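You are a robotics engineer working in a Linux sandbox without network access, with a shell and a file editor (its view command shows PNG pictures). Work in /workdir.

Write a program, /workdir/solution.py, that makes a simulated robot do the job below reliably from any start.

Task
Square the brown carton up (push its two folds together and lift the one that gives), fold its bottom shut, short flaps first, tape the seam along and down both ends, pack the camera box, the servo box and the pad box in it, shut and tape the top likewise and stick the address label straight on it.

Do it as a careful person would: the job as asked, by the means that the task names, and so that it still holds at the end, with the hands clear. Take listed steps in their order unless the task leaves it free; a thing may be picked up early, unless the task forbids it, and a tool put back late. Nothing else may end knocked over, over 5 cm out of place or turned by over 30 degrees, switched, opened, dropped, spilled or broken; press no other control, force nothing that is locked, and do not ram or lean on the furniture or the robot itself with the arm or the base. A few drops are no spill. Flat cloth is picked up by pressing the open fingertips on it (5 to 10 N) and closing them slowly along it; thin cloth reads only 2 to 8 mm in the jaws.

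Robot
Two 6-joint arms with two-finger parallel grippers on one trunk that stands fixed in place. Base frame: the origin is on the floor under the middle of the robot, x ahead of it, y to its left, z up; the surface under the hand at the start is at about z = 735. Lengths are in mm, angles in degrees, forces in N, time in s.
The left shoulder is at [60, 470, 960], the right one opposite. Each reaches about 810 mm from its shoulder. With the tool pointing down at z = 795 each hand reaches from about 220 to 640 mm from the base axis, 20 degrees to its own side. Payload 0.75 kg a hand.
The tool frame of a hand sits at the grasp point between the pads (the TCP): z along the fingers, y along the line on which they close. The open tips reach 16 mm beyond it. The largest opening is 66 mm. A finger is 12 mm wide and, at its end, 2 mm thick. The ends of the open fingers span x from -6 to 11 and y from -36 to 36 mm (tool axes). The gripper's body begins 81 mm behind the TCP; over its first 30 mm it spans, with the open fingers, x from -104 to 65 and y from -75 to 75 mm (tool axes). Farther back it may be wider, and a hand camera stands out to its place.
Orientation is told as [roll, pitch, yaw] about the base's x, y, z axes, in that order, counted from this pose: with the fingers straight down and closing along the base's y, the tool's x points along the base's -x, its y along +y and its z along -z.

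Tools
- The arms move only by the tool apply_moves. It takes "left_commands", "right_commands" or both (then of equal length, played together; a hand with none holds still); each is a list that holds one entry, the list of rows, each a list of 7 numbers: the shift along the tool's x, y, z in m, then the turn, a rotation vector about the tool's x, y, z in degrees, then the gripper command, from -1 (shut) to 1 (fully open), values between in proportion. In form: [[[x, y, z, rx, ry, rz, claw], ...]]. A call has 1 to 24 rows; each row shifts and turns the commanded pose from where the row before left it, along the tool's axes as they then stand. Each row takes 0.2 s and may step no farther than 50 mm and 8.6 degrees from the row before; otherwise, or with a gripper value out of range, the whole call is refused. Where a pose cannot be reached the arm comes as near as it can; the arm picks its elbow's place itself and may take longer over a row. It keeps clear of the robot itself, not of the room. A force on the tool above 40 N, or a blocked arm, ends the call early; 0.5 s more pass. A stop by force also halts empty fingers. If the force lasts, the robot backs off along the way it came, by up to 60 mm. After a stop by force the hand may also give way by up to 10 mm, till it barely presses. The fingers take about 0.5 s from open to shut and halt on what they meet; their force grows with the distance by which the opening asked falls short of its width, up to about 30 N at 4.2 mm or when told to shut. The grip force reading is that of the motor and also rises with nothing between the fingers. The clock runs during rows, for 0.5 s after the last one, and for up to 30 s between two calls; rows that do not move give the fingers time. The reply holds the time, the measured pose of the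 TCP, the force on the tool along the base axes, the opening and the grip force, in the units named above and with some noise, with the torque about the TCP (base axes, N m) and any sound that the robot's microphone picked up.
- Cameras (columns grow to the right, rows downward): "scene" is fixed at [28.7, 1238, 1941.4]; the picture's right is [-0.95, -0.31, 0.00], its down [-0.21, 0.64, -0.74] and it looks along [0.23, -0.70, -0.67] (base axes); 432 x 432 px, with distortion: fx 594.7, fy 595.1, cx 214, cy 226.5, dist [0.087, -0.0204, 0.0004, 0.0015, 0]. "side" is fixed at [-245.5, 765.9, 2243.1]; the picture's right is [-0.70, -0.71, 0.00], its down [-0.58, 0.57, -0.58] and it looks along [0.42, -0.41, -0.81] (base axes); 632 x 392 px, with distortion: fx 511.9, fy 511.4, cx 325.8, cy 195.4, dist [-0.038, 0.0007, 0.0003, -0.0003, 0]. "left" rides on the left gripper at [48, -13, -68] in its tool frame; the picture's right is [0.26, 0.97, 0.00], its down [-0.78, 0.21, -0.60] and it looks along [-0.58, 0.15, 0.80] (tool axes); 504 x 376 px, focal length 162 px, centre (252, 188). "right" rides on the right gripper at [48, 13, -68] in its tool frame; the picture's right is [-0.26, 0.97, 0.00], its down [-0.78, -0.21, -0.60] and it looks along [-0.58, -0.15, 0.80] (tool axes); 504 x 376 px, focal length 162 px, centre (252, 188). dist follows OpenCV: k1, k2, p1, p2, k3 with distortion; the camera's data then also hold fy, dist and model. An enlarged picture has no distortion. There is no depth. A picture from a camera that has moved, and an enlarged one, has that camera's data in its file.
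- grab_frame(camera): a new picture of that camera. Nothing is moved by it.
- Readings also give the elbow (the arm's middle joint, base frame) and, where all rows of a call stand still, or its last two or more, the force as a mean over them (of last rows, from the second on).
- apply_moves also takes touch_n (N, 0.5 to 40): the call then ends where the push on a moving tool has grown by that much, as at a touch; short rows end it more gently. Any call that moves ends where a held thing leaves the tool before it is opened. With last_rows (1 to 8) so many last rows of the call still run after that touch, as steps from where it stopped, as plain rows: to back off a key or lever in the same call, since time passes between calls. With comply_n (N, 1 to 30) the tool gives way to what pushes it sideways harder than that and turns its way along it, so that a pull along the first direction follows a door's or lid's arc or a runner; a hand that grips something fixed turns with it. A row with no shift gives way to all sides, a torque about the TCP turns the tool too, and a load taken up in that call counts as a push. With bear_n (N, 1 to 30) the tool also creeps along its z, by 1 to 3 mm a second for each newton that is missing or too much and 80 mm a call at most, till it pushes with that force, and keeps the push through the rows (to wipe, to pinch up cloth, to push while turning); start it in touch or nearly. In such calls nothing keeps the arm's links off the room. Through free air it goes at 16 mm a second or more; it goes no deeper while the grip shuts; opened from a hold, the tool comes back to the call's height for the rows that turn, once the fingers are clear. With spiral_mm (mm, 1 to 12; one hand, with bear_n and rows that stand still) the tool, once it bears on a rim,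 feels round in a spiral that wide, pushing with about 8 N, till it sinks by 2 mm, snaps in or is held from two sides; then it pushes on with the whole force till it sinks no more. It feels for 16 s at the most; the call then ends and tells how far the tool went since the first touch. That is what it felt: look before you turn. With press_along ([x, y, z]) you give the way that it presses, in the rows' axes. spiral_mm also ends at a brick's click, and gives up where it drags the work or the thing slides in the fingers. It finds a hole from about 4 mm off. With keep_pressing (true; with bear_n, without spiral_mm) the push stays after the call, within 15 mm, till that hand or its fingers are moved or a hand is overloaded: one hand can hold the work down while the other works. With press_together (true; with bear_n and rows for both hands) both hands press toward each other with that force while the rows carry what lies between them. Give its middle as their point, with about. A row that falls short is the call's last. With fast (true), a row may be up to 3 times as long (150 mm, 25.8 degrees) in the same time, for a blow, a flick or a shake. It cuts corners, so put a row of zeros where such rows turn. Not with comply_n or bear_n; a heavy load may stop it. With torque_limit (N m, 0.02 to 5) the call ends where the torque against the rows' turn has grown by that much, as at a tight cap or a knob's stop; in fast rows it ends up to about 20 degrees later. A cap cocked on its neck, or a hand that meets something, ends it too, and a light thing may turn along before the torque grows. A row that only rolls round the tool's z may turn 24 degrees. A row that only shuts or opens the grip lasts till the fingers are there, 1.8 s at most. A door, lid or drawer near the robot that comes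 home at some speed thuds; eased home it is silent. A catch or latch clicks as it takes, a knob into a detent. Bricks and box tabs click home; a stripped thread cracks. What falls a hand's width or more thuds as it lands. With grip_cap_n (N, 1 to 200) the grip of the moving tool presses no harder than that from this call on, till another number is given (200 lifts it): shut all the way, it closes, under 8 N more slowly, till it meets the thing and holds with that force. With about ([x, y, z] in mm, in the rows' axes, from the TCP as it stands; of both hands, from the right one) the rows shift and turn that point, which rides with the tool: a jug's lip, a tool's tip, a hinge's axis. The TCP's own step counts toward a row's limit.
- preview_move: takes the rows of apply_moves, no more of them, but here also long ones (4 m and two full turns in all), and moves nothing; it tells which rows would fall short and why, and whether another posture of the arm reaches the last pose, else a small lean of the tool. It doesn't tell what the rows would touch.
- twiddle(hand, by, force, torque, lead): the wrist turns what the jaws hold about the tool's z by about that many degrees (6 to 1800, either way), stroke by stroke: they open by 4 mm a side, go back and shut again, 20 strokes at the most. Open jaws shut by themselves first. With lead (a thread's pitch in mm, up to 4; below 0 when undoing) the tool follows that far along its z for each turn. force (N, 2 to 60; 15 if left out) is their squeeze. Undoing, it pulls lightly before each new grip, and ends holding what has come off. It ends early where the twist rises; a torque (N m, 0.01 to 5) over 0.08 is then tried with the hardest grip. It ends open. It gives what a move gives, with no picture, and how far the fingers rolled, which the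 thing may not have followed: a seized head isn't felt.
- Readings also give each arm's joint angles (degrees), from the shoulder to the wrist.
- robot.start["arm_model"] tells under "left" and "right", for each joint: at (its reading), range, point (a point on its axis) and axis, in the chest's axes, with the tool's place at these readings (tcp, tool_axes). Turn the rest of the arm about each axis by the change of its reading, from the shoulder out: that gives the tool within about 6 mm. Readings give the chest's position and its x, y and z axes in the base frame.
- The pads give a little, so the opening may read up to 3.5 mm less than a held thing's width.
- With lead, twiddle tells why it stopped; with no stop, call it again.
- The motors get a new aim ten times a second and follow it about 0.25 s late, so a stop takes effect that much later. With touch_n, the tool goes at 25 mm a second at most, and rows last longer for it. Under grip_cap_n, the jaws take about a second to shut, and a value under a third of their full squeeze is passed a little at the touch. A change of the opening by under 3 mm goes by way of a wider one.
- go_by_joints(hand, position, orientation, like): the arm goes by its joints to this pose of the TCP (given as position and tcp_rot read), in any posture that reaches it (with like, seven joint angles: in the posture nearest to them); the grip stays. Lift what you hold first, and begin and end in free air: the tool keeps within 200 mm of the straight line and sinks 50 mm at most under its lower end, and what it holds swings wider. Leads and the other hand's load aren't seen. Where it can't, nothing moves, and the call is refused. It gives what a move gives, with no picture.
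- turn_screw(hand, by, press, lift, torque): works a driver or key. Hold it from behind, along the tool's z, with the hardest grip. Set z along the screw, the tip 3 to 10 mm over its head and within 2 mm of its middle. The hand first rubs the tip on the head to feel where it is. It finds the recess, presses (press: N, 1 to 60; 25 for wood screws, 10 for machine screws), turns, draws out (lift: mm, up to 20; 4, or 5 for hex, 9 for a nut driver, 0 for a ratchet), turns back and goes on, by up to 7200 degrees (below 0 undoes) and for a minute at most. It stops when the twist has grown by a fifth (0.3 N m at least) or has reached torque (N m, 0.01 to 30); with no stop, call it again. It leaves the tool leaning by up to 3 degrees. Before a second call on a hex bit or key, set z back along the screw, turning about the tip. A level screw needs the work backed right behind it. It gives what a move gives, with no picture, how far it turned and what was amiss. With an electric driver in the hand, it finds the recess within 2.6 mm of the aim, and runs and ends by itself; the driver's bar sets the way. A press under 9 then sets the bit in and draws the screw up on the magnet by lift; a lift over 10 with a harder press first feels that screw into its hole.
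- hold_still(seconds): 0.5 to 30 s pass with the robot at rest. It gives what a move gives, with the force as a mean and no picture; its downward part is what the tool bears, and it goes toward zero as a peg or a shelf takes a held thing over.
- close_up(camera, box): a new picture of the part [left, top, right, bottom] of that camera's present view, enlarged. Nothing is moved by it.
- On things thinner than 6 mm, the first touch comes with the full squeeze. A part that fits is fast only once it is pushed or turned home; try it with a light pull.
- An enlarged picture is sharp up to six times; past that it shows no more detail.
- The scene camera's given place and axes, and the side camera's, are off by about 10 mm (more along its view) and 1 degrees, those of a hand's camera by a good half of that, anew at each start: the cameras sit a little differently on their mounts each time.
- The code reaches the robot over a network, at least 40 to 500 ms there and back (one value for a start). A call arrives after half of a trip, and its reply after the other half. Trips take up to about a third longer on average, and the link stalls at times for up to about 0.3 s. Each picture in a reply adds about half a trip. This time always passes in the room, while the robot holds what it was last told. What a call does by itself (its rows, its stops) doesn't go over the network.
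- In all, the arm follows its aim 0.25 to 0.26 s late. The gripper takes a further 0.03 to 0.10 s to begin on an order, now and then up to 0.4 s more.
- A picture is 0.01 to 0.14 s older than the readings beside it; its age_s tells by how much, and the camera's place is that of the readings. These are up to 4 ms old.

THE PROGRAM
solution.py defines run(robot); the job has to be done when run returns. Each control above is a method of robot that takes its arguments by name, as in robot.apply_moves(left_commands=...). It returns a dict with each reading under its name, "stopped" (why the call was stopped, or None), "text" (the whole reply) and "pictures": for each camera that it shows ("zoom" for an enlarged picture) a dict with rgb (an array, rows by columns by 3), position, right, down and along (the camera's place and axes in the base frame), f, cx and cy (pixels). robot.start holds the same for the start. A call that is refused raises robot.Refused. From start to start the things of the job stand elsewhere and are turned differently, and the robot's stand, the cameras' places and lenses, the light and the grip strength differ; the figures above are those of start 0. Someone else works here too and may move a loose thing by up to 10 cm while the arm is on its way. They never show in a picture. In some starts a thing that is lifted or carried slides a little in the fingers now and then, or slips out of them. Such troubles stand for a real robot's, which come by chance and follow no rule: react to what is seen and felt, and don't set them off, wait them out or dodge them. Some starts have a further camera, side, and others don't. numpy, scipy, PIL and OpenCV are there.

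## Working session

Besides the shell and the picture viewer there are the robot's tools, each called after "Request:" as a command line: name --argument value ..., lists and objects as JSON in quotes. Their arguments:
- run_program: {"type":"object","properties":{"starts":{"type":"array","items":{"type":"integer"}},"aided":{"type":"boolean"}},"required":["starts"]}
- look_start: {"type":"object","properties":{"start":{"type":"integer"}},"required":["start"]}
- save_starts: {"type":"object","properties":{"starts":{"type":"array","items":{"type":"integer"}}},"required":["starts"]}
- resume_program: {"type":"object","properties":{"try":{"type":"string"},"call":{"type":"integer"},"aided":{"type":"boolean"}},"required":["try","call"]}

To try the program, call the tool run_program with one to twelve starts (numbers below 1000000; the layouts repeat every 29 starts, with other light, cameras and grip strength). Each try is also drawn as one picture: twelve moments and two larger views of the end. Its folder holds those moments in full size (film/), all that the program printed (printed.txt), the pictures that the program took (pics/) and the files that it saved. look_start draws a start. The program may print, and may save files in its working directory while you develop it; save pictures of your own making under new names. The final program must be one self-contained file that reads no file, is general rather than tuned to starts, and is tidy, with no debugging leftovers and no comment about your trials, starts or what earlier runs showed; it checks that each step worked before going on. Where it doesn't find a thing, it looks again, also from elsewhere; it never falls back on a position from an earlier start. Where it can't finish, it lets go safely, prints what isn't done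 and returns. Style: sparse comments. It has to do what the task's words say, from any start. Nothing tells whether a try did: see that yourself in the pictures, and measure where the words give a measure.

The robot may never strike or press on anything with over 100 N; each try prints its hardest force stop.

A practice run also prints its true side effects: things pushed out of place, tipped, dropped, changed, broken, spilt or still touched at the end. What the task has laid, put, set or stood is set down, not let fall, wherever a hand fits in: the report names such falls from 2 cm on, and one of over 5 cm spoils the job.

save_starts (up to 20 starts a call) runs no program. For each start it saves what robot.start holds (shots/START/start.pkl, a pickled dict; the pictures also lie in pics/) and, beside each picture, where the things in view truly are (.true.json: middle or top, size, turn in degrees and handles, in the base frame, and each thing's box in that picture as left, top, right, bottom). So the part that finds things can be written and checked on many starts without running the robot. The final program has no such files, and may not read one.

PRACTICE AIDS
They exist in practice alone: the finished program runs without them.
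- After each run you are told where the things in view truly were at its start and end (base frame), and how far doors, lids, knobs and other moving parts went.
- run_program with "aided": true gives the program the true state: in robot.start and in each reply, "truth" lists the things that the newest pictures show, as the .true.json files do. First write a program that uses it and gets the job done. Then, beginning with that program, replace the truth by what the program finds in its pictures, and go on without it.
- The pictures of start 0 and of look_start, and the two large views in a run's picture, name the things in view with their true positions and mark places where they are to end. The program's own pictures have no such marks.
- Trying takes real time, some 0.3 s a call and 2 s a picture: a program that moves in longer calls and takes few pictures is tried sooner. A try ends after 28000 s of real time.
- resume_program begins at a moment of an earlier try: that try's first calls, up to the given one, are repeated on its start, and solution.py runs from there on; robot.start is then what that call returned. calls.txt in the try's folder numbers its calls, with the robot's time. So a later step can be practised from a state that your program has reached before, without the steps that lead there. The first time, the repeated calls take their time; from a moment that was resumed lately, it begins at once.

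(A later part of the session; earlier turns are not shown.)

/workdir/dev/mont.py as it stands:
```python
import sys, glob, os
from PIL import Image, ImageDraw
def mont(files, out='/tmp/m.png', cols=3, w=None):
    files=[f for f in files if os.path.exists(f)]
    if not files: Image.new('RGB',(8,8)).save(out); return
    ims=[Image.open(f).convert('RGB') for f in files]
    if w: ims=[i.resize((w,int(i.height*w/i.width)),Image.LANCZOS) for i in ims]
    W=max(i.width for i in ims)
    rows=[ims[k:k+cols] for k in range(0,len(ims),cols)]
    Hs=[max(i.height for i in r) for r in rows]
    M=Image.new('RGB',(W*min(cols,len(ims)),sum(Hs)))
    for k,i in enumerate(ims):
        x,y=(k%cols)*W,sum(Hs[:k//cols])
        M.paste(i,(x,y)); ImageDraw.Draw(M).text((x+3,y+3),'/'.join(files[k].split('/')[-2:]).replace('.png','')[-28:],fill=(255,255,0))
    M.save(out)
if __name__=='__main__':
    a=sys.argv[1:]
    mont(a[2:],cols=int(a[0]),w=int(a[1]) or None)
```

Request:
resume_program --try "072_start0" --call 166 --aided true

```text
start 0: the program ran to its end; ended at 252 s after 32 calls; force stops 0; side effects: carton right is still touched; carton left is still touched; carton right top is still touched; picture: runs/074_start0/film.png
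truly, at the start (base frame, mm): brown carton middle [361.0, 96.0, 737.0], turned -94.0 degrees; camera box middle [613.0, 236.0, 752.0], turned 89.0 degrees; brown carton inside top [317.0, 99.0, 813.0], turned -94.0 degrees; servo box middle [523.0, 282.0, 755.0], turned -104.0 degrees; pad box middle [439.0, 391.0, 751.0], turned 6.0 degrees; address label middle [498.0, -450.0, 810.0], turned -100.0 degrees; ball of twine middle [435.0, 520.0, 770.0], turned -90.0 degrees; brown carton back bottom flap middle [261.0, -47.0, 746.0], turned to 0.0 degrees (shut 90.0, open 0.0); brown carton back wall middle [350.0, -54.0, 746.0], turned to 178.0 degrees (shut 90.0, open 0.0); brown carton left wall middle [364.0, 131.0, 743.0], turned to 2.0 degrees (shut 90.0, open 0.0); brown carton left top flap middle [449.0, 124.0, 743.0], turned to 0.0 degrees (shut 90.0, open 0.0); brown carton back top flap middle [438.0, -61.0, 746.0], turned to 0.0 degrees (shut 90.0, open 0.0); brown carton front bottom flap middle [273.0, 103.0, 737.0], turned to 0.0 degrees (shut 90.0, open 0.0); brown carton left bottom flap middle [279.0, 137.0, 743.0], turned to 0.0 degrees (shut 90.0, open 0.0); brown carton front top flap middle [450.0, 89.0, 737.0], turned to 0.0 degrees (shut 90.0, open 0.0); red tape gun middle [433.0, -275.0, 764.0], turned -5.0 degrees
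truly, at the end (base frame, mm): brown carton middle [386.0, 160.0, 807.0], turned -114.0 degrees; camera box middle [603.0, 317.0, 752.0], turned 96.0 degrees; brown carton inside top [322.0, 197.0, 857.0], turned -114.0 degrees; servo box middle [527.0, 290.0, 755.0], turned -105.0 degrees; pad box middle [439.0, 391.0, 751.0], turned 6.0 degrees; address label middle [498.0, -450.0, 810.0], turned -100.0 degrees; brown carton left wall middle [393.0, 249.0, 856.0], turned to 60.7 degrees (shut 90.0, open 0.0); brown carton right wall middle [305.0, 46.0, 891.0], turned to 60.7 degrees (shut 90.0, open 0.0); brown carton right top flap middle [378.0, 21.0, 927.0], turned to 0.0 degrees (shut 90.0, open 0.0); brown carton left top flap middle [465.0, 222.0, 891.0], turned to 1.3 degrees (shut 90.0, open 0.0); brown carton left bottom flap middle [320.0, 274.0, 820.0], turned to -0.0 degrees (shut 90.0, open 0.0); brown carton right bottom flap middle [232.0, 72.0, 856.0], turned to 0.0 degrees (shut 90.0, open 0.0); brown carton back wall middle [312.0, 135.0, 940.0], turned to 119.3 degrees (shut 90.0, open 0.0); brown carton back top flap middle [388.0, 109.0, 977.0], turned to -0.3 degrees (shut 90.0, open 0.0); brown carton front top flap middle [462.0, 134.0, 845.0], turned to 1.0 degrees (shut 90.0, open 0.0); brown carton front bottom flap middle [309.0, 186.0, 770.0], turned to 0.2 degrees (shut 90.0, open 0.0)
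truly, parts that move: brown carton back bottom flap turns from 90 (shut) to 0 (open) degrees: 0 at the start, 0 to 0.1 on the way, 0.1 at the end; brown carton back wall turns from 90 (shut) to 0 (open) degrees: 178 at the start, 87.2 to 178 on the way, 119.3 at the end; brown carton left wall turns from 90 (shut) to 0 (open) degrees: 2 at the start, 2 to 92.9 on the way, 60.7 at the end; brown carton left top flap turns from 90 (shut) to 0 (open) degrees: 0 at the start, 0 to 1.3 on the way, 1.3 at the end; brown carton back top flap turns from 90 (shut) to 0 (open) degrees: 0 at the start, -0.3 to 0 on the way, -0.3 at the end; brown carton front bottom flap turns from 90 (shut) to 0 (open) degrees: 0 at the start, 0 to 0.2 on the way, 0.2 at the end; brown carton left bottom flap turns from 90 (shut) to 0 (open) degrees: 0 at the start, 0 to 0 on the way, -0 at the end; brown carton front top flap turns from 90 (shut) to 0 (open) degrees: 0 at the start, 0 to 1 on the way, 1 at the end
```

```bash
cd /workdir; dev/L 074 0 99 a | tail -18; python3 dev/mont.py 2 800 $(ls runs/074*/s0*.jpg | head -4)
```

```text
  . 169 237s a  l [391 279 821] e[ 1.2 -0.2  4.3] r0.7 F[ 2  1 -1] o65.9 r [340   9 821] e[-1.7 -1.4  1.5] r0.2 F[-2 -5  2] o65.7   
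  . 170 239s a  l [389 270 821] e[1.6 4.8 4.1] r0.9 F[ 3 23  7] o65.9 r [342  18 821] e[ 0.7 -3.4  0.6] r0.4 F[ -9 -26  10] o65.7   
  . 171 240s a  l [389 270 830] e[-0.5  1.9  0.3] r0.5 F[ 6 10 -3] o65.9 r [342  18 830] e[ 0.1 -3.6 -8.9] r1.0 F[ -2 -12  -2] o65.4   
       TRUE [365.0, 162.0, 762.0] -103.0 tilt 10 lW=61
  . 175 242s a  l [389 270 840] e[-4.1 -6.1  0.6] r0.7 F[ 5  1 -4] o65.9 r [342  18 840] e[-0.8  4.4  3.4] r0.9 F[ 2  2 -4] o65.4   
       TRUE [367.0, 159.0, 774.0] -104.0 tilt 14 lW=60
  . 179 244s a  l [389 270 850] e[-4.7 -6.1 -0.1] r0.7 F[ 4  1 -3] o65.9 r [342  18 850] e[-2.5  4.1  2.7] r0.9 F[ 2  1 -3] o65.4   
       TRUE [369.0, 159.0, 780.0] -106.0 tilt 16 lW=60
  . 183 246s a  l [389 270 860] e[-6.4 -6.4 -1.2] r1.2 F[ 0  1 -3] o65.9 r [342  18 860] e[-2.7  4.   3.2] r0.6 F[ 2  0 -4] o65.4   
       TRUE [369.0, 158.0, 788.0] -108.0 tilt 18 lW=60
  . 187 247s a  l [389 270 870] e[-4.3 -6.2  0.2] r1.0 F[ 0  2 -3] o65.9 r [342  18 870] e[-3.5  3.8  2.2] r0.6 F[ 0 -3 -4] o65.4   
       TRUE [375.0, 159.0, 794.0] -110.0 tilt 20 lW=60
  . 191 249s a  l [389 270 879] e[-2.5 -6.1  1.4] r0.9 F[ 0  1 -2] o65.9 r [342  18 879] e[-3.8  4.2  1.2] r0.6 F[ 0 -1 -3] o65.4   
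       TRUE [381.0, 160.0, 800.0] -112.0 tilt 23 lW=60
  . 195 251s a  l [389 270 889] e[-2.4 -6.1  0.9] r0.8 F[ 0  0 -3] o65.9 r [342  18 889] e[-4.2  4.3  1.1] r0.8 F[ 0 -2 -3] o65.4   
       TRUE [385.0, 160.0, 807.0] -114.0 tilt 27 lW=61
   TROUBLE enough ['stand_up:1445', 'go:1867']
===== FAILED stand it bottom up
```

View /tmp/m.png

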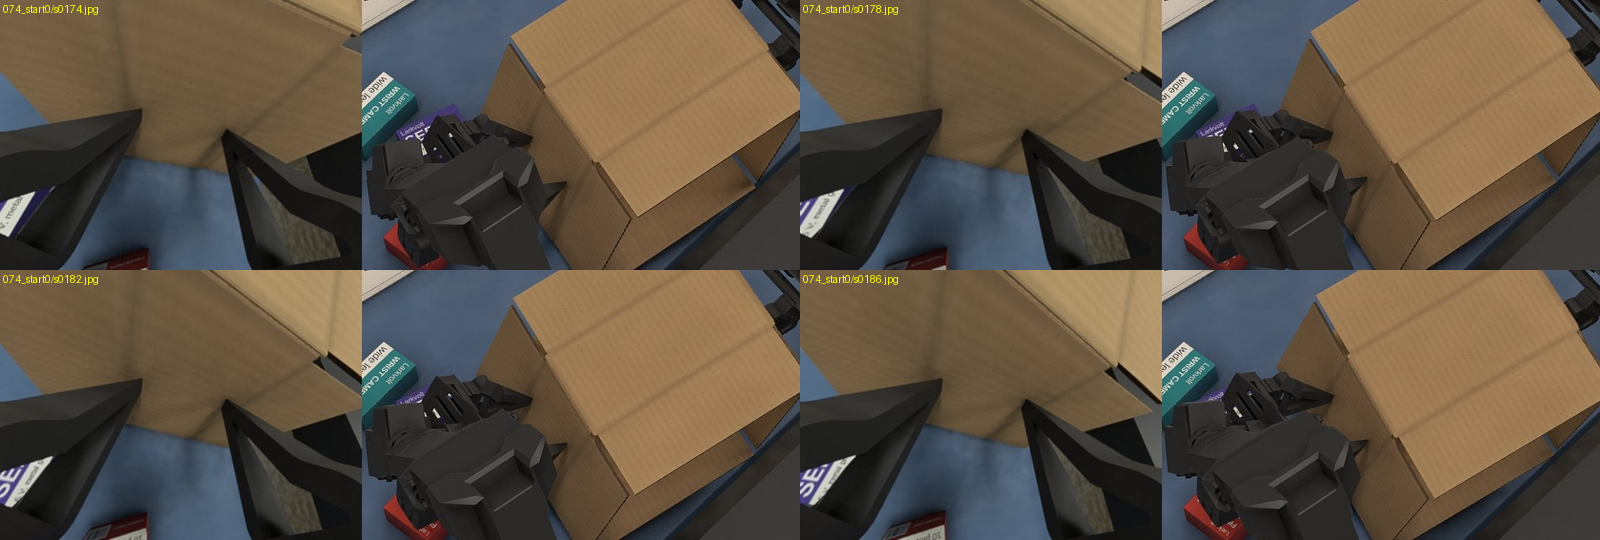

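```bash
cd /workdir; ls; ls dev dev/src; wc -l dev/src/*; cat dev/b.sh; cat dev/extra.py
```

```text
__pycache__
dev
pics
runs
shots
solution.py
start0
dev:
L
an1.py
an2.py
an3.py
an4.py
an5.py
an6.py
an7.py
b.sh
bot.py
draw.py
dry.py
dry2.py
e1.py
e2.py
e3.py
e4.py
e5.py
extra.py
eye.py
feas.py
fitk.py
fitk2.py
gmap.py
gun1.py
hook.py
job.py
jt.py
kin.py
lay.py
lg.sh
lib0.py
maps.py
mk.sh
mont.py
ortho.py
src
sub.py
t1.py
vis0.py
wrap.py

dev/src:
a_geometry.py
b_vision.py
c_motion.py
d_poses.py
e_plan.py
f_job.py
g_run.py
  236 dev/src/a_geometry.py
  334 dev/src/b_vision.py
  210 dev/src/c_motion.py
  253 dev/src/d_poses.py
   79 dev/src/e_plan.py
  626 dev/src/f_job.py
   10 dev/src/g_run.py
 1748 total
#!/bin/bash
# b.sh LAST RETRY [run-folder-prefix step]   (dev build)   |   b.sh final
cd /workdir
if [ "$1" = final ]; then cat dev/src/[a-g]_*.py > solution.py; python3 -m py_compile solution.py && echo built final; exit; fi
R=None
if [ -n "$3" ]; then F=$(ls /workdir/runs/$3*/ck_$(printf %02d $4).pkl | head -1); R="'$F'"; python3 -c "import pickle;print('resume at call',pickle.load(open('$F','rb'))['_n'])"; fi
cat dev/src/[a-f]_*.py dev/hook.py > solution.py
echo "LAST, RETRY, RESUME = $1, $2, $R" >> solution.py
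python3 -m py_compile solution.py && echo built $R
if [ -f dev/extra.py ]; then cat dev/extra.py >> solution.py; fi
_go = Body.go
def go(self, *legs, speed=150):
    if speed == 100:
        undo = slow(1, (LEFT, 'side'), vec(380, 200, 820), 150); _go(self, legs[0], speed=50); raise Trouble('enough')
    _go(self, *legs, speed=speed)
Body.go = go
```

```bash
cd /workdir; cat dev/src/a_geometry.py dev/src/c_motion.py
```

```text
"""Makes up a carton, packs three boxes in it, tapes it shut and labels it. Units: mm, degrees, N."""
import re
from itertools import product
from typing import Callable, NamedTuple

import cv2
import numpy as np
from scipy import ndimage
from scipy.spatial.transform import Rotation

LEFT, RIGHT = 'left', 'right'
SIDE = {LEFT: 1, RIGHT: -1}
OTHER = {LEFT: RIGHT, RIGHT: LEFT}
EX, EY, EZ = np.eye(3)
ZERO = np.zeros(3)
TABLE = 735.0
norm = np.linalg.norm


class Trouble(Exception):
    """A step did not go as planned."""


class Refusal(Trouble):
    """The robot turned a call down, and nothing moved."""


# ---------------------------------------------------------------- geometry

def vec(*values):
    return np.array(values, float)


def unit(v):
    return v / norm(v)


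def sin(angle):
    return np.sin(np.radians(angle))


def cos(angle):
    return np.cos(np.radians(angle))


def level(heading):
    return vec(cos(heading), sin(heading), 0)


def heading(v):
    return np.degrees(np.arctan2(v[1], v[0]))


def wrap(angle, period=360):
    return (angle + period / 2) % period - period / 2


def turn(rotation_vector):
    return cv2.Rodrigues(np.radians(rotation_vector))[0]


def turn_between(R0, R1):
    return np.degrees(Rotation.from_matrix(R0.T @ R1).as_rotvec())


def leaning(direction, angle):
    """Straight down, swung toward a level direction."""
    return direction * sin(angle) - EZ * cos(angle)


def aim(z, x):
    y = unit(np.cross(z, x))
    return np.c_[np.cross(y, unit(z)), y, unit(z)]


class Frame(NamedTuple):
    """A level frame with the axes e (along) and w (across, to the left of e)."""
    x: float
    y: float
    yaw: float
    z: float = TABLE

    @property
    def e(self):
        return level(self.yaw)

    @property
    def w(self):
        return level(self.yaw + 90)

    @property
    def R(self):
        return turn(self.yaw * EZ)

    def at(self, along=0, across=0, up=0):
        return vec(self.x, self.y, self.z + up) + along * self.e + across * self.w

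    def shifted(self, along, across=0, yaw=0):
        return Frame(*self.at(along, across)[:2], self.yaw + yaw, self.z)

    def toward(self, other, share):
        return Frame(*(vec(*self) + share * (vec(*other) - vec(*self))))

    def near(self, other, mm, degrees):
        return np.hypot(self.x - other.x, self.y - other.y) < mm and abs(wrap(self.yaw - other.yaw, 180)) < degrees


class Pose(NamedTuple):
    """Where a hand is to be, its opening (None keeps it) and the force that it is to exert."""
    hand: str
    p: np.ndarray
    R: np.ndarray
    jaw: float = None
    push: np.ndarray = ZERO

    def moved(self, shift):
        return self._replace(p=self.p + shift, push=ZERO)

    def opened(self, jaw):
        return self._replace(jaw=jaw)


TIP = vec(2.5, 0, 16)


def fingertip(hand, point, R, normal=ZERO, jaw=0, force=0):
    """The pose whose fingertips touch a surface with this outward normal."""
    stand_off = 5.1 * abs(normal @ R[:, 0]) + 2 * abs(normal @ R[:, 1])
    return Pose(hand, point + stand_off * normal - R @ TIP, R, jaw, -force * normal)


# ---------------------------------------------------------------- kinematics

UPPER_ARM, FOREARM, HAND = vec(59.55, 0, 300), 300.0, 200.0
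LOWEST, HIGHEST = vec(-175, -104, 2, -175, -105, -175), vec(175, 70, 178, 175, 126, 175)
FLANGE = np.array([EZ, EY, -EX])
DOWN = np.diag([-1.0, 1.0, -1.0])


def shoulder(hand):
    return vec(60, 470 * SIDE[hand], 960)


def chain(hand, q):
    """The tool's place and axes, and the axis and a pivot of each joint."""
    mirror = -SIDE[hand]
    R1 = turn(mirror * q[0] * EZ)
    R3 = R1 @ turn((q[1] + q[2] - 90) * EY)
    R4 = R3 @ turn(mirror * q[3] * EX)
    R6 = R4 @ turn(q[4] * EY) @ turn(mirror * q[5] * EX)
    base = shoulder(hand)
    elbow = base + R1 @ turn(q[1] * EY) @ UPPER_ARM
    wrist = elbow + FOREARM * R3[:, 0]
    axes = np.array([mirror * EZ, R1[:, 1], R1[:, 1], mirror * R3[:, 0], R4[:, 1], mirror * R6[:, 0]])
    return wrist + HAND * R6[:, 0], R6 @ FLANGE, axes, np.array([base, base, elbow, wrist, wrist, wrist])


def forward(hand, q):
    return Pose(hand, *chain(hand, q)[:2])


def wrist_reach(pose):
    return pose.p - HAND * pose.R[:, 2] - shoulder(pose.hand)


def postures(pose):
    """Both sets of joint angles that give a pose; out of reach, the arm is stretched toward it."""
    mirror, reach, upper = -SIDE[pose.hand], wrist_reach(pose), norm(UPPER_ARM)
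    out, yaw = norm(reach[:2]), heading(reach)
    corner = (upper ** 2 + reach @ reach - FOREARM ** 2) / (2 * upper * norm(reach))
    lean = heading((reach[2], out)) - np.degrees(np.arccos(np.clip(corner, -1, 1)))
    slope = lean + wrap(heading((reach[2] - upper * cos(lean), out - upper * sin(lean))) - lean)
    lift = lean - heading(UPPER_ARM[::-2])
    M = (turn(yaw * EZ) @ turn((slope - 90) * EY)).T @ pose.R @ FLANGE.T
    twist, bend, roll = heading((-M[2, 0], M[1, 0])), np.degrees(np.arccos(np.clip(M[0, 0], -1, 1))), heading(M[0, :0:-1])
    return [vec(mirror * yaw, lift, slope - lift, mirror * wrap(twist + flip), sign * bend, mirror * wrap(roll + flip))
            for flip, sign in ((0, 1), (180, -1))]


def inverse(pose, near):
    options = postures(pose)
    for q in options:
        q[3:] = near[3:] + wrap(q[3:] - near[3:])
    return min(options, key=lambda q: np.abs(q - near).sum())


def headroom(q):
    return min((q - LOWEST).min(), (HIGHEST - q).min())


def easiest_posture(path):
    """How far a path of poses keeps from joint limits and singularities, and the posture to begin it in."""
    steps = [path[0]]
    for a, b in zip(path, path[1:]):
        swing = turn_between(a.R, b.R)
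        count = int(max(norm(b.p - a.p) / 60, norm(swing) / 15)) + 1
        steps += [Pose(a.hand, a.p + t * (b.p - a.p), a.R @ turn(t * swing)) for t in np.arange(1, count + 1) / count]
    rated = []
    for first in postures(path[0]):
        q, ease = first, 40
        for pose in steps:
            q = inverse(pose, q)
            ease = min(ease, headroom(q), abs(q[4]) - 5, (600 - norm(wrist_reach(pose))) / 2)
        rated.append((ease, first))
    return max(rated, key=lambda r: r[0])


def easiest(options, legs):
    """The first option that leaves the arms enough freedom, or else the most; legs gives its poses for one or both."""
    return max(options, key=lambda option: min(18, *(easiest_posture(path)[0] for path in zip(*legs(option)))))


def within_reach(pose, axis=None, limit=588):
    """Leans the hand about its fingertips, if need be about a given axis, till the arm reaches it."""
    tip = pose.p + pose.R @ TIP
    for _ in range(45):
        reach = wrist_reach(pose)
        if norm(reach) < limit:
            break
        about = np.cross(pose.R[:, 2], reach)
        R = turn(unit(about) if axis is None else np.sign(about @ axis) * axis) @ pose.R
        pose = pose._replace(p=tip - R @ TIP, R=R)
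    return pose


def torques(axes, pivots, point, force):
    return (axes * np.cross(point - pivots, force)).sum(1) / 1000


def levers(hand, q):
    """The joint torques of a unit weight each at the elbow, the wrist and the gripper."""
    p, R, axes, pivots = chain(hand, q)
    masses = (pivots[2], 2), (pivots[3], 3), (p - R @ vec(10, 0, 100), 6)
    return sum(torques(axes, pivots, point, -EZ) * (np.arange(6) < joints) for point, joints in masses)


# ---------------------------------------------------------------- motion

GIVE = vec(.35, .28, .12, .8, .3, 4)  # degrees per N m
DETOURS = (12, 0), (25, 0), (12, 25), (25, 25), (25, 50), (40, 50)


def claw(opening):
    return float(np.clip(opening / 33 - 1, -1, 1))


def between(q0, q1, step):
    count = int(np.abs(q1 - q0).max() / step) + 1
    return [q0 + t * (q1 - q0) for t in np.arange(1, count + 1) / count]


class Arm:
    """Turns true joint angles into commands that allow for the joints' offsets, sag and friction."""

    def __init__(self, hand, rig):
        self.hand, self.rig = hand, rig
        self.jaw, self.weight, self.contact = 66, 0, TIP
        self.way = np.zeros(6)

    def restart(self, q, command):
        self.q, self.command, self.trim, self.push = q, command, np.zeros(6), ZERO

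    @property
    def goal(self):
        return forward(self.hand, self.q)._replace(jaw=self.jaw, push=self.push)

    def solve(self, pose, near):
        q = inverse(pose, near)
        if headroom(q) < 0 or norm(forward(self.hand, q).p - pose.p) > 2:
            raise Trouble(f'the {self.hand} hand cannot reach {pose.p.round()}')
        return q

    def corrected(self):
        p, R, axes, pivots = chain(self.hand, self.q)
        own, load = levers(self.hand, self.q), torques(axes, pivots, p + 60 * R[:, 0], -self.weight * EZ)
        sag = own * vec(0, 1.05, .5, 5, 3, 0) + vec(.04, .2, .1, 0, -.08, .1) + GIVE * load
        friction = vec(.22, .4 + .75 * abs(own[1]) + .13 * abs(load[1]), .5, .22, .32, .3)
        lead = GIVE * torques(axes, pivots, p + R @ self.contact, self.push)
        q = self.q - self.rig[self.hand][6:] - sag + friction * self.way + self.trim + lead
        return np.clip(q, LOWEST + .3, HIGHEST - .3)

    def row(self, q, jaw, push):
        self.way = np.clip(self.way + (q - self.q) / .15, -1, 1)
        self.trim *= np.exp(-np.abs(q - self.q) / 10)
        self.q, self.jaw, self.push = q, jaw, push
        was, to = self.command, forward(self.hand, self.corrected())
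        shift, swing = was.R.T @ (to.p - was.p), turn_between(was.R, to.R)
        shift, swing = shift / max(1, norm(shift) / 49.5), swing / max(1, norm(swing) / 8.55)
        self.command = Pose(self.hand, was.p + was.R @ shift, was.R @ turn(swing))
        return [*(shift / 1000).tolist(), *swing.tolist(), claw(jaw)]


class Body:
    """The robot's arms and cameras."""

    def __init__(self, robot):
        self.robot, self.reply, self.heard = robot, robot.start, []
        pictures = robot.start['pictures']
        self.rig = Rig(dict.fromkeys([*SIDE, *pictures]))
        self.fixed = [View(self.rig, camera, pictures[camera]) for camera in pictures if camera not in SIDE]
        self.arms = {hand: Arm(hand, self.rig) for hand in SIDE}
        self.restart()

    def call(self, control, **arguments):
        try:
            reply = getattr(self.robot, control)(**arguments)
        except self.robot.Refused as refusal:
            raise Refusal(str(refusal))
        self.reply = {**self.reply, **reply}
        for sounds in re.findall(r'heard: (.*)', reply['text']):
            self.heard += re.findall(r'\w+', sounds)
        return reply

    def reading(self, hand):
        R = Rotation.from_euler('xyz', self.reply[hand + '_tcp_rot'], degrees=True).as_matrix() @ DOWN
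        return Pose(hand, vec(*self.reply[hand + '_position']), R)

    def read_joints(self, hand):
        return inverse(self.reading(hand), np.delete(vec(*self.reply[hand + '_joint angles']), 2))

    def joints(self, hand):
        return self.read_joints(hand) + self.rig[hand][6:]

    def pose(self, hand):
        return forward(hand, self.joints(hand))

    def opening(self, hand):
        return self.reply[hand + '_opening']

    def restart(self):
        for hand, arm in self.arms.items():
            arm.restart(self.joints(hand), self.reading(hand))

    def check(self, hands):
        if self.reply['stopped']:
            self.restart()
            raise Trouble(self.reply['stopped'])
        for hand in hands:
            if norm(self.pose(hand).p - self.arms[hand].goal.p) > 35:
                raise Trouble(f'the {hand} hand is held back')

    def send(self, tracks):
        for i in range(0, max(map(len, tracks.values())), 24):
            self.call('apply_moves', **{hand + '_commands': [[self.arms[hand].row(*step) for step in track[i:i + 24]]]
                                        for hand, track in tracks.items()})
            self.check(tracks)

    def go(self, *legs, speed=150):
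        """Moves in straight lines; a leg is one pose, or a list of one for each hand."""
        legs = [[leg] if isinstance(leg, Pose) else leg for leg in legs]
        now = {pose.hand: self.arms[pose.hand].goal for leg in legs for pose in leg}
        joints, tracks = {hand: self.arms[hand].q for hand in now}, {hand: [] for hand in now}
        for leg in legs:
            to = {**now, **{pose.hand: pose.opened(now[pose.hand].jaw) if pose.jaw is None else pose for pose in leg}}
            swing = {hand: turn_between(now[hand].R, to[hand].R) for hand in now}
            count = 1 + int(max(max(norm(to[hand].p - was.p) / (.2 * speed), norm(swing[hand]) / min(7, speed / 12),
                                    norm(to[hand].push - was.push) / 4) for hand, was in now.items()))
            for t in np.arange(1, count + 1) / count:
                poses = [Pose(hand, was.p + t * (to[hand].p - was.p), was.R @ turn(t * swing[hand])) for hand, was in now.items()]
                solved = {pose.hand: self.arms[pose.hand].solve(pose, joints[pose.hand]) for pose in poses}
                rows = 1 + int(max(np.abs(solved[hand] - joints[hand]).max() for hand in now) / 10)
                for (hand, was), k in product(now.items(), np.arange(1, rows + 1) / rows):
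                    push = was.push + t * (to[hand].push - was.push)
                    tracks[hand].append((joints[hand] + k * (solved[hand] - joints[hand]), to[hand].jaw, push))
                joints = solved
            now = to
        self.send(tracks)

    def swing(self, hand, *stops):
        """Moves by the joints through postures, smoothly enough for a load."""
        track = [self.arms[hand].q]
        for q in stops:
            poses = [forward(hand, track[-1] + t * (q - track[-1])) for t in np.linspace(0, 1, 9)]
            rows = 8 * max(max(norm(a.p - b.p) / 40, norm(turn_between(a.R, b.R)) / 7.5) for a, b in zip(poses, poses[1:]))
            track += between(track[-1], q, min(10, np.abs(q - track[-1]).max() / (rows + 1) + .01))
        self.send({hand: [(q, self.arms[hand].jaw, ZERO) for q in track[1:]]})

    def jump(self, hand, q):
        arm = self.arms[hand]
        was = dict(vars(arm))
        arm.way = np.sign(q - self.joints(hand))
        arm.restart(q, None)
        like = arm.corrected()
        arm.command = forward(hand, like)
        angles = Rotation.from_matrix(arm.command.R @ DOWN).as_euler('xyz', degrees=True)
        try:
            self.call('go_by_joints', hand=hand, position=arm.command.p.tolist(), orientation=angles.tolist(),
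                      like=np.insert(like, 2, 0).tolist())
        except Refusal:
            vars(arm).update(was)
            return False
        self.check([hand])
        return True

    def travel(self, hand, goal, gap):
        """Moves the empty hand to a posture, by a detour where the direct way passes too near to things."""
        arm, other = self.arms[hand], self.arms[OTHER[hand]].goal
        start, other_hand = arm.q, placed(GRIPPER, other.R, other.p)

        def room(joints):
            points = np.vstack([hand_points(forward(hand, q).opened(arm.jaw)) for q in joints])
            return min(gap(points).min(), distance(other_hand, points).min() - 15, points[:, 2].min() - TABLE)

        routes = [[goal]] + [[q - vec(out, lift, 0, 0, 0, 0) for q in (start, goal)] + [goal] for lift, out in DETOURS]
        wanted, rated = min(30, .8 * room([start, goal]) - 2), []
        for route in routes:
            rated.append((room([q for a, b in zip([start] + route, route) for q in between(a, b, 4)]), route))
            if rated[-1][0] >= wanted:
                break
        for stop in max(rated, key=lambda r: r[0])[1]:
            there = np.abs(stop - arm.q).max() < .5
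            for stride in 100, 360, 40:
                there = there or all(self.jump(hand, q) for q in between(arm.q, stop, stride))
            if not there:
                self.swing(hand, stop)

    def trim(self, *hands):
        """Lets the next moves make up for what the free hands now lack of their goals."""
        for hand in hands:
            self.arms[hand].trim += .9 * (self.arms[hand].q - self.joints(hand))

    def jaws(self, hand, opening):
        arm = self.arms[hand]
        self.send({hand: [(arm.q, opening, arm.push)] * 4})
        return self.opening(hand)

    def wait(self, seconds):
        self.call('hold_still', seconds=seconds)

    def view(self, hand):
        picture = self.call('grab_frame', camera=hand)['pictures'][hand]
        return View(self.rig, hand, picture, self.read_joints(hand))

    def look(self, point, radius, hands=SIDE):
        """Views from the hands, and of the place from each fixed camera that has it in its picture."""
        views = [self.view(hand) for hand in hands]
        for wide in self.fixed:
            wide.place(np.zeros(6))
            pixel, depth = wide.project(point)
            low, high = (np.clip(pixel + k * radius * wide.focal / depth, 0, wide.size) for k in (-1, 1))
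            if (high - low).min() > 30:
                zoom = self.call('close_up', camera=wide.camera, box=[int(v) for v in (*low, *high)])
                views.append(View(self.rig, wide.camera, zoom['pictures']['zoom']))
        return views
```

```bash
cd /workdir; cat dev/src/d_poses.py dev/src/e_plan.py
```

```text
# ---------------------------------------------------------------- the bench

class Kind(NamedTuple):
    """A loose thing: the parts it is known by, its bulk, the height of its origin and the hand on its side."""
    parts: list
    bulk: list
    z: float
    look: Look
    yaws: range
    hand: str


def box_kind(name, size):
    parts = [upright(block(*size, 5), 0, 0, 0)]
    return Kind(parts, parts, TABLE + size[2] / 2, BOX_LOOKS[name], range(0, 180, 12), LEFT)


FLAT = placed(lying_carton((0, 0, 0, 2)), np.eye(3), -TABLE * EZ)
KINDS = {'carton': Kind(FLAT, [upright(block(377, 253, 12, 25), 75, 0, 6)], TABLE, FLAT_LOOK, range(-176, 0, 8), LEFT),
         'tape gun': Kind(GUN_RED, GUN_BODY, GUN_HEIGHT, GUN_LOOK, range(-180, 180, 10), RIGHT),
         'label': Kind(LABEL, FEEDER, LABEL_HEIGHT, LABEL_LOOK, range(-90, 90, 10), RIGHT),
         **{name: box_kind(name, size) for name, size in BOXES.items()}}


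def put(parts, frame):
    return placed(parts, frame.R, frame.at())


class Bench:
    """The room that things take up. Till it is mapped, the table counts as full."""

    def __init__(self):
        self.field, self.edge = None, None
        self.bulk = {'robot': [upright(block(370, 1200, 100, 100), 0, 0, 783)],
                     'unknown': [upright(block(800, 1500, 90, 100), 600, 0, 780),
                                 upright(block(400, 1500, 300, 100), 790, 0, 880)]}

    def map(self, views):
        """Where no view shows the table and no known thing lies, something stands that rises away from its foot."""
        del self.bulk['unknown']
        table = GRID + TABLE * EZ
        votes = sum(blue(view.colours(table)) * (1 if view.camera in SIDE else 2) for view in views)
        ahead = np.abs(GRID[0, :, 1]) < 450
        self.edge = GRID[((votes > 1)[:, ahead].mean(1) > .25).argmax(), 0, 0]
        taken = (votes < 2) & (self.gap(table + 15 * EZ) > 25) & (GRID[..., 0] > self.edge + 20)
        taken = ndimage.binary_opening(taken, iterations=2, border_value=1)
        height = taken * np.minimum(25 + 2 * CELL * ndimage.distance_transform_edt(taken), 280)
        self.field = ndimage.distance_transform_edt(height[::2, ::2, None] <= np.arange(0, 400, 2 * CELL), 2 * CELL)

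    def gap(self, points, *ignored):
        gaps = distance([part for name, parts in self.bulk.items() if name not in ignored for part in parts], points)
        if self.field is None:
            return gaps
        cells = np.moveaxis(points - GRID[0, 0] - TABLE * EZ, -1, 0) / (2 * CELL)
        return np.minimum(gaps, ndimage.map_coordinates(self.field, cells, order=1, mode='nearest') - CELL)


# ---------------------------------------------------------------- poses

def resting(hand):
    return Pose(hand, vec(330, 320 * SIDE[hand], 1040), aim(vec(.05, -.76 * SIDE[hand], -.65), -EX))


def lookout(hand, x=340, y=340):
    return Pose(hand, vec(x, y * SIDE[hand], 1020), aim(leaning(EX, 15), -EX))


def calibration_postures(hand, target, gap):
    """Postures of wide variety that look at the target, each followed by the one nearest to it."""
    random, found = np.random.default_rng(0), []
    while len(found) < 12:
        p = vec(random.uniform(280, 520), target[1] + SIDE[hand] * random.uniform(-120, 380), random.uniform(880, 1030))
        z = unit(target - p + vec(*random.normal(0, 50, 2), 0))
        pose = Pose(hand, p, aim(z, level(random.uniform(0, 360))))
        q = postures(pose)[int(random.random() < .3)]
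        if z[2] < -.35 and min(headroom(q), abs(q[4]) - 4, q[2] - 20) > 10 and gap(hand_points(pose)).min() > 25:
            found.append(q)
    ordered = [postures(lookout(hand))[0]]
    while found:
        ordered.append(found.pop(int(np.argmin([norm(q - ordered[-1]) for q in found]))))
    return ordered[1:]


def pressing(hand, point, force=0, jaw=0):
    """Fingertips on a level surface, the hand leaning toward its shoulder."""
    away = level(heading(point - shoulder(hand)))
    R = within_reach(fingertip(hand, point, aim(leaning(away, 10), -away)), limit=575).R
    return fingertip(hand, point, R, EZ, jaw, force)


def dragging(flat, up, force=0):
    return [pressing(hand, flat.at(along, 0, top + up), force) for hand, along, top in ((LEFT, -60, 9), (RIGHT, 190, 12.5))]


def stopping(flat, hand, angle, inward=0):
    """The fingertip that keeps the carton from sliding; it climbs as the wall next to it rises."""
    share = np.clip((angle - 40) / 45, 0, 1)
    R = aim(leaning(flat.e, 25 + 18 * share), -flat.w * SIDE[hand])
    along, up = 30 * share * level(angle)[:2]
    return fingertip(hand, flat.at(inward - LONG / 2 + along, 0, .5 + up), R, EZ)


def lifting(flat, hand, angle, off=0):
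    """The fingertip under the wall that ends in the fold that gives."""
    radial, normal = flat.e * cos(angle) + EZ * sin(angle), flat.e * sin(angle) - EZ * cos(angle)
    R = aim(leaning(-flat.e, 30 + 35 * np.clip((angle - 45) / 90, 0, 1)), flat.e)
    return fingertip(hand, flat.at(LONG / 2 + 5, 0, CARD) + 140 * radial + (CARD + off) * normal, R, normal)


def straddling(flat, hand, slant, angle, force=0, off=0):
    """The fingertips on either side of the tube's upper corner, pressing down along its wall."""
    radial, outward = (flat.e * cos(a) + EZ * sin(a) for a in (angle, angle / 2))
    off += (CARD - 12 * cos(angle / 2)) / sin(angle / 2)
    point = flat.at(LONG / 2, 0, CARD) + SHORT * radial + off * outward
    back = flat.w * SIDE[hand]
    return fingertip(hand, point, aim(-outward - slant * back, back), jaw=24)._replace(push=-force * radial)


def shearing(flat, hand, angle, up, force=0):
    """The fingertips on the wall that lies on top, where they do not tip the tube."""
    point = flat.at(SHORT * cos(angle) + 55, 0, 2 * CARD + SHORT * sin(angle) + up)
    return fingertip(hand, point, aim(leaning(flat.e, 30), -flat.w * SIDE[hand]), EZ, 0, force)


def clamping(middle, roll, gap, force=0):
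    """Both open hands against the short walls, rolled about the carton's length."""
    poses = []
    for hand in SIDE:
        inward = middle.e * SIDE[hand]
        R = turn(roll * middle.e) @ aim(leaning(inward, 55), EZ)
        poses.append(fingertip(hand, middle.at() - (LONG / 2 + CARD + gap) * inward, R, -inward, 66, force))
    return poses


def tucking(rim, inside, up):
    """Both hands at the short flaps, so far inside of their hinges and above them."""
    poses = []
    for hand in SIDE:
        inward = rim.e * SIDE[hand]
        point = rim.at(0, -8 * (rim.z == RIM_UPRIGHT), up - CARD) - (END - inside) * inward
        poses.append(within_reach(fingertip(hand, point, aim(leaning(inward, 12), -rim.w)), rim.e, 590))
    return poses


def on_long_flap(rim, hand, R, angle, radius, face):
    """A fingertip on the outer (1) or inner (-1) face of the long flap on the hand's side."""
    inward = -rim.w * SIDE[hand]
    radial, normal = inward * sin(angle) + EZ * cos(angle), face * (EZ * sin(angle) - inward * cos(angle))
    return fingertip(hand, rim.at() - FLANK * inward + radius * radial + 2 * normal, R, normal)


def folding(rim, angle, radius=55):
    return [on_long_flap(rim, LEFT, aim(leaning(level(rim.yaw - 40), 50), -EZ), angle, radius, 1),
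            on_long_flap(rim, RIGHT, aim(leaning(level(rim.yaw + 70), 30), EZ), angle, radius, 1)]


def spreading(rim, angle, radius=52):
    axes = {hand: aim(leaning(-rim.w * SIDE[hand], 10), level(rim.yaw + x)) for hand, x in ((LEFT, -90), (RIGHT, 105))}
    return [within_reach(on_long_flap(rim, hand, R, angle, radius, -1)) for hand, R in axes.items()]


def pinching(rim, up, jaw):
    """The left hand at the top edge of the upright long flap on its side."""
    return Pose(LEFT, rim.at(-60, FLANK, 56.5 + up), aim(leaning(rim.e, 50), -EZ), jaw)


def flipping(middle, roll, tilt, gap, force=0):
    """The left fingertips as a pivot on one long wall, the open right hand turning the other."""
    w, reach = middle.w, SHORT / 2 + CARD + gap
    pivot = aim(leaning(level(middle.yaw - 65), 54), -middle.e)
    crank = turn((roll + 20) * w) @ aim(leaning(w, 90 - tilt), EZ)
    return [fingertip(LEFT, middle.at(0, reach), pivot, w, 0, force),
            fingertip(RIGHT, middle.at(0, -reach), crank, -w, 66, force)]


def on_top(rim, along, across, up):
    return rim.at(along, across, CARD / 2 + up)


def holding(rim, up, force=0):
    """The open left hand on both long flaps."""
    return fingertip(LEFT, on_top(rim, -45, 0, up), aim(leaning(level(rim.yaw - 10), 27), -EZ), EZ, 66, force)


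def steadying(rim, up, force=0):
    """The left fingertips on the top, beside the tape."""
    return dabbing(rim, 28, 48, up, force)


class Grip(NamedTuple):
    """A held thing's axes and origin in the tool's frame."""
    R: np.ndarray
    p: np.ndarray

    def pose(self, hand, R, origin, jaw=None):
        """The hand's pose that gives the thing these axes and this origin."""
        tool = R @ self.R.T
        return Pose(hand, origin - tool @ self.p, tool, jaw)

    def slid(self, x, z, pitch, twist=0):
        R = turn(vec(0, pitch, twist))
        return Grip(R @ self.R, R @ self.p + vec(x, 0, z))


GUN_GRIPPED = Grip(GUN_IN_HAND, -GUN_IN_HAND @ GUN_GRIP)
GUN_WEIGHT = 4.2
WRIST_OVER = vec(25, -5, 105, -25, 10, -20)


def rolling(rim, grip, along, up, lean, push=ZERO, twist=0):
    """The gun upright with its roller's axis at a place over the seam; twist makes up for the pads' give."""
    ahead = rim.e * sin(lean) - EZ * cos(lean)
    R = np.c_[ahead, np.cross(ahead, rim.w), -rim.w]
    pose = grip.pose(RIGHT, R, on_top(rim, along, 0, up) - R @ GUN_ROLLER)
    return pose._replace(R=turn(-twist * rim.w) @ pose.R, push=push)


def carried_points(pose, grip, parts):
    return edge_points(placed(placed(parts, *grip), pose.R, pose.p))


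# Along and across the carton, and the hand's lean away from the nearer wall.
SEATS = {'camera box': (31, 10, 0), 'servo box': (-30, -36.5, 10), 'pad box': (-30, 41.5, -10)}
FLOOR = TABLE + 2 * CARD


def box_grips(name, height):
    lean = turn(SEATS[name][2] * EY)
    tools = [lean @ DOWN @ turn(roll * EZ) for roll in (0, 180)]
    return [Grip(tool.T, -tool.T @ vec(0, 0, height / 2 + 1)) for tool in tools]


def packing(rim, name, grip, height):
    """From over the carton's side down to the box's seat."""
    along, across, _ = SEATS[name]
    seat = FLOOR + height / 2 + .5 - rim.z
    places = (-15, 120, 105), (-10, 0, 95), (.4 * along, .6 * across, seat + 62), (along, across, seat + 46), (along, across, seat)
    return [within_reach(grip.pose(LEFT, turn((rim.yaw + 90) * EZ), rim.at(*place)), limit=594) for place in places]


def label_pinch(edge, roll, along, up, jaw=None):
    """The right hand at the near edge of a label, its jaws above and below it."""
    ahead = leaning(edge.e, 58)
    R = aim(ahead * cos(40) + edge.w * sin(40), edge.w) @ turn(roll * EZ)
    return fingertip(RIGHT, edge.at(along, 0, up), R, jaw=jaw)


def dabbing(rim, along, across, up, force=0):
    point = on_top(rim, along, across, up)
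    R = within_reach(fingertip(LEFT, point, aim(leaning(level(rim.yaw - 60), 34), -EZ)), limit=580).R
    return fingertip(LEFT, point, R, EZ, 0, force)


# ---------------------------------------------------------------- planning

def lack(value, wanted):
    return np.maximum(wanted - value, 0)


def overreach(poses, limit=588):
    return max(lack(limit, norm(wrist_reach(pose))) for pose in poses)


def gripping(gun, up=0):
    return GUN_GRIPPED.pose(RIGHT, gun.R, gun.at(up=up), 40)


def plan_station(bench, gun):
    """Where the carton is to stand for taping and packing, and where the gun is to rest beside it."""
    loose = 'carton', 'tape gun', *BOXES
    nudges = [Frame(*(gun.at() + far * level(way))[:2], gun.yaw + yaw, gun.z)
              for far, way, yaw in product((15, 25, 36), (-90, -60, -30), (0, -12))]
    needs = [np.vstack([hand_points(gripping(rest)), edge_points(put(GUN_BODY, rest))]) for rest in (gun, *nudges)]
    rests = [(0, gun)] + [(6 + 3 * lack(bench.gap(points, *loose).min(), 8), rest) for rest, points in zip(nudges, needs[1:])]
    envelope, plans = [upright(block(LONG + 2 * CARD, SHORT + 2 * CARD, 220, 100), 0, 0, -70)], []
    for x, y, yaw in product(range(380, 451, 10), range(-40, 61, 10), (-28, -34, -40, -46)):
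        high, low = Frame(x, y, yaw, RIM_BOTTOM_UP), Frame(x, y, yaw, RIM_UPRIGHT)
        near_end = [rolling(rim, GUN_GRIPPED, -128, -30, 62) for rim in (high, low)]
        far_end = rolling(low, GUN_GRIPPED, 150, -42, -30)
        load = max(levers(RIGHT, postures(pose)[0])[1] for pose in (*near_end, far_end))
        swept = np.vstack([carried_points(far_end, GUN_GRIPPED, GUN_BODY), hand_points(far_end)])
        cost = (400 * lack(1.25, load) + .3 * overreach([Pose(LEFT, low.at(31, 10, -60), DOWN)], 594)
                + lack(x - END * cos(yaw), bench.edge) + lack(bench.gap(swept, *loose).min(), 15)
                + .1 * abs(yaw + 34) + .01 * abs(x - 410))
        plans += [(cost + extra + lack(distance(put(envelope, high), points).min(), 15), high, rest)
                  for (extra, rest), points in zip(rests, needs)]
    return min(plans)[1:]


def squaring_poses(flat):
    middle = flat._replace(z=TABLE + CARD + SHORT / 2)
    return ([stopping(flat, LEFT, 25, -15), stopping(flat, LEFT, 90), lifting(flat, RIGHT, 3).moved(32 * flat.e)]
            + [lifting(flat, RIGHT, angle) for angle in (3, 90)] + [straddling(flat, RIGHT, 0, 92)] + clamping(middle, 30, 0))


def flat_sweep(flat, goal):
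    return [part for t in (0, .33, .67, 1) for part in put(KINDS['carton'].bulk, flat.toward(goal, t))]


def plan_flat(bench, flat):
    """Where the flat carton can be squared; its present place, if that will do."""
    boxes, plans = [part for name in BOXES for part in bench.bulk[name]], []
    for goal in [flat] + [Frame(*place) for place in product(range(370, 471, 20), range(30, 241, 15), (-98, -90, -80))]:
        poses = squaring_poses(goal)
        outline = edge_points(flat_sweep(flat, goal)[1:])
        hands = np.vstack([hand_points(pose) for pose in poses[:4]])
        cost = (overreach(poses, 585) + lack(goal.x, bench.edge + 95) + 2 * lack(14, abs(goal.yaw + 86))
                + lack(bench.gap(outline, 'carton', 'robot', *BOXES).min(), 12)
                + lack(bench.gap(hands, 'carton', *BOXES).min(), 12)
                + .15 * lack(distance(boxes, np.vstack([outline, hands])).min(), 15)
                + 3 * (goal != flat) + .02 * norm(goal.at() - flat.at()))
        plans.append((cost, goal))
    return min(plans)[1]


def plan_box(bench, name, place, station, keep_out):
    """The nearest place for a box that is out of the way, in easy reach and can be slid to."""
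    solid = bench.bulk[name][0][0]
    radius, outline = norm(solid.half[:2]), edge_points(put([upright(solid, 0, 0, 0)], place))[::4] - place.at()
    shifts = np.array([ZERO] + [far * level(way) for far, way in product(range(25, 201, 15), range(0, 360, 12))])
    goals = place.at() + shifts
    reach = norm((goals - shoulder(LEFT))[:, :2], axis=1)
    room = [bench.gap((place.at() + t * shifts)[:, None] + outline, name).min(1) for t in (0, .25, .5, .75, 1)]
    cost = (lack(580, reach) + lack(reach, 250) + lack(goals[:, 0], bench.edge + radius)
            + lack(norm((goals - station.at())[:, :2], axis=1), 235)
            + 3 * lack(np.min(room[1:], 0), min(8, room[0][0])))
    if keep_out:
        cost += lack(distance(keep_out, goals[:, None] + outline).min(1), 12)
    cost[1:] += 4 + .04 * norm(shifts[1:], axis=1) + .4 * lack(room[-1][1:], 30) + .3 * lack(555, reach[1:])
    return Frame(*goals[cost.argmin()][:2], place.yaw, place.z)
```

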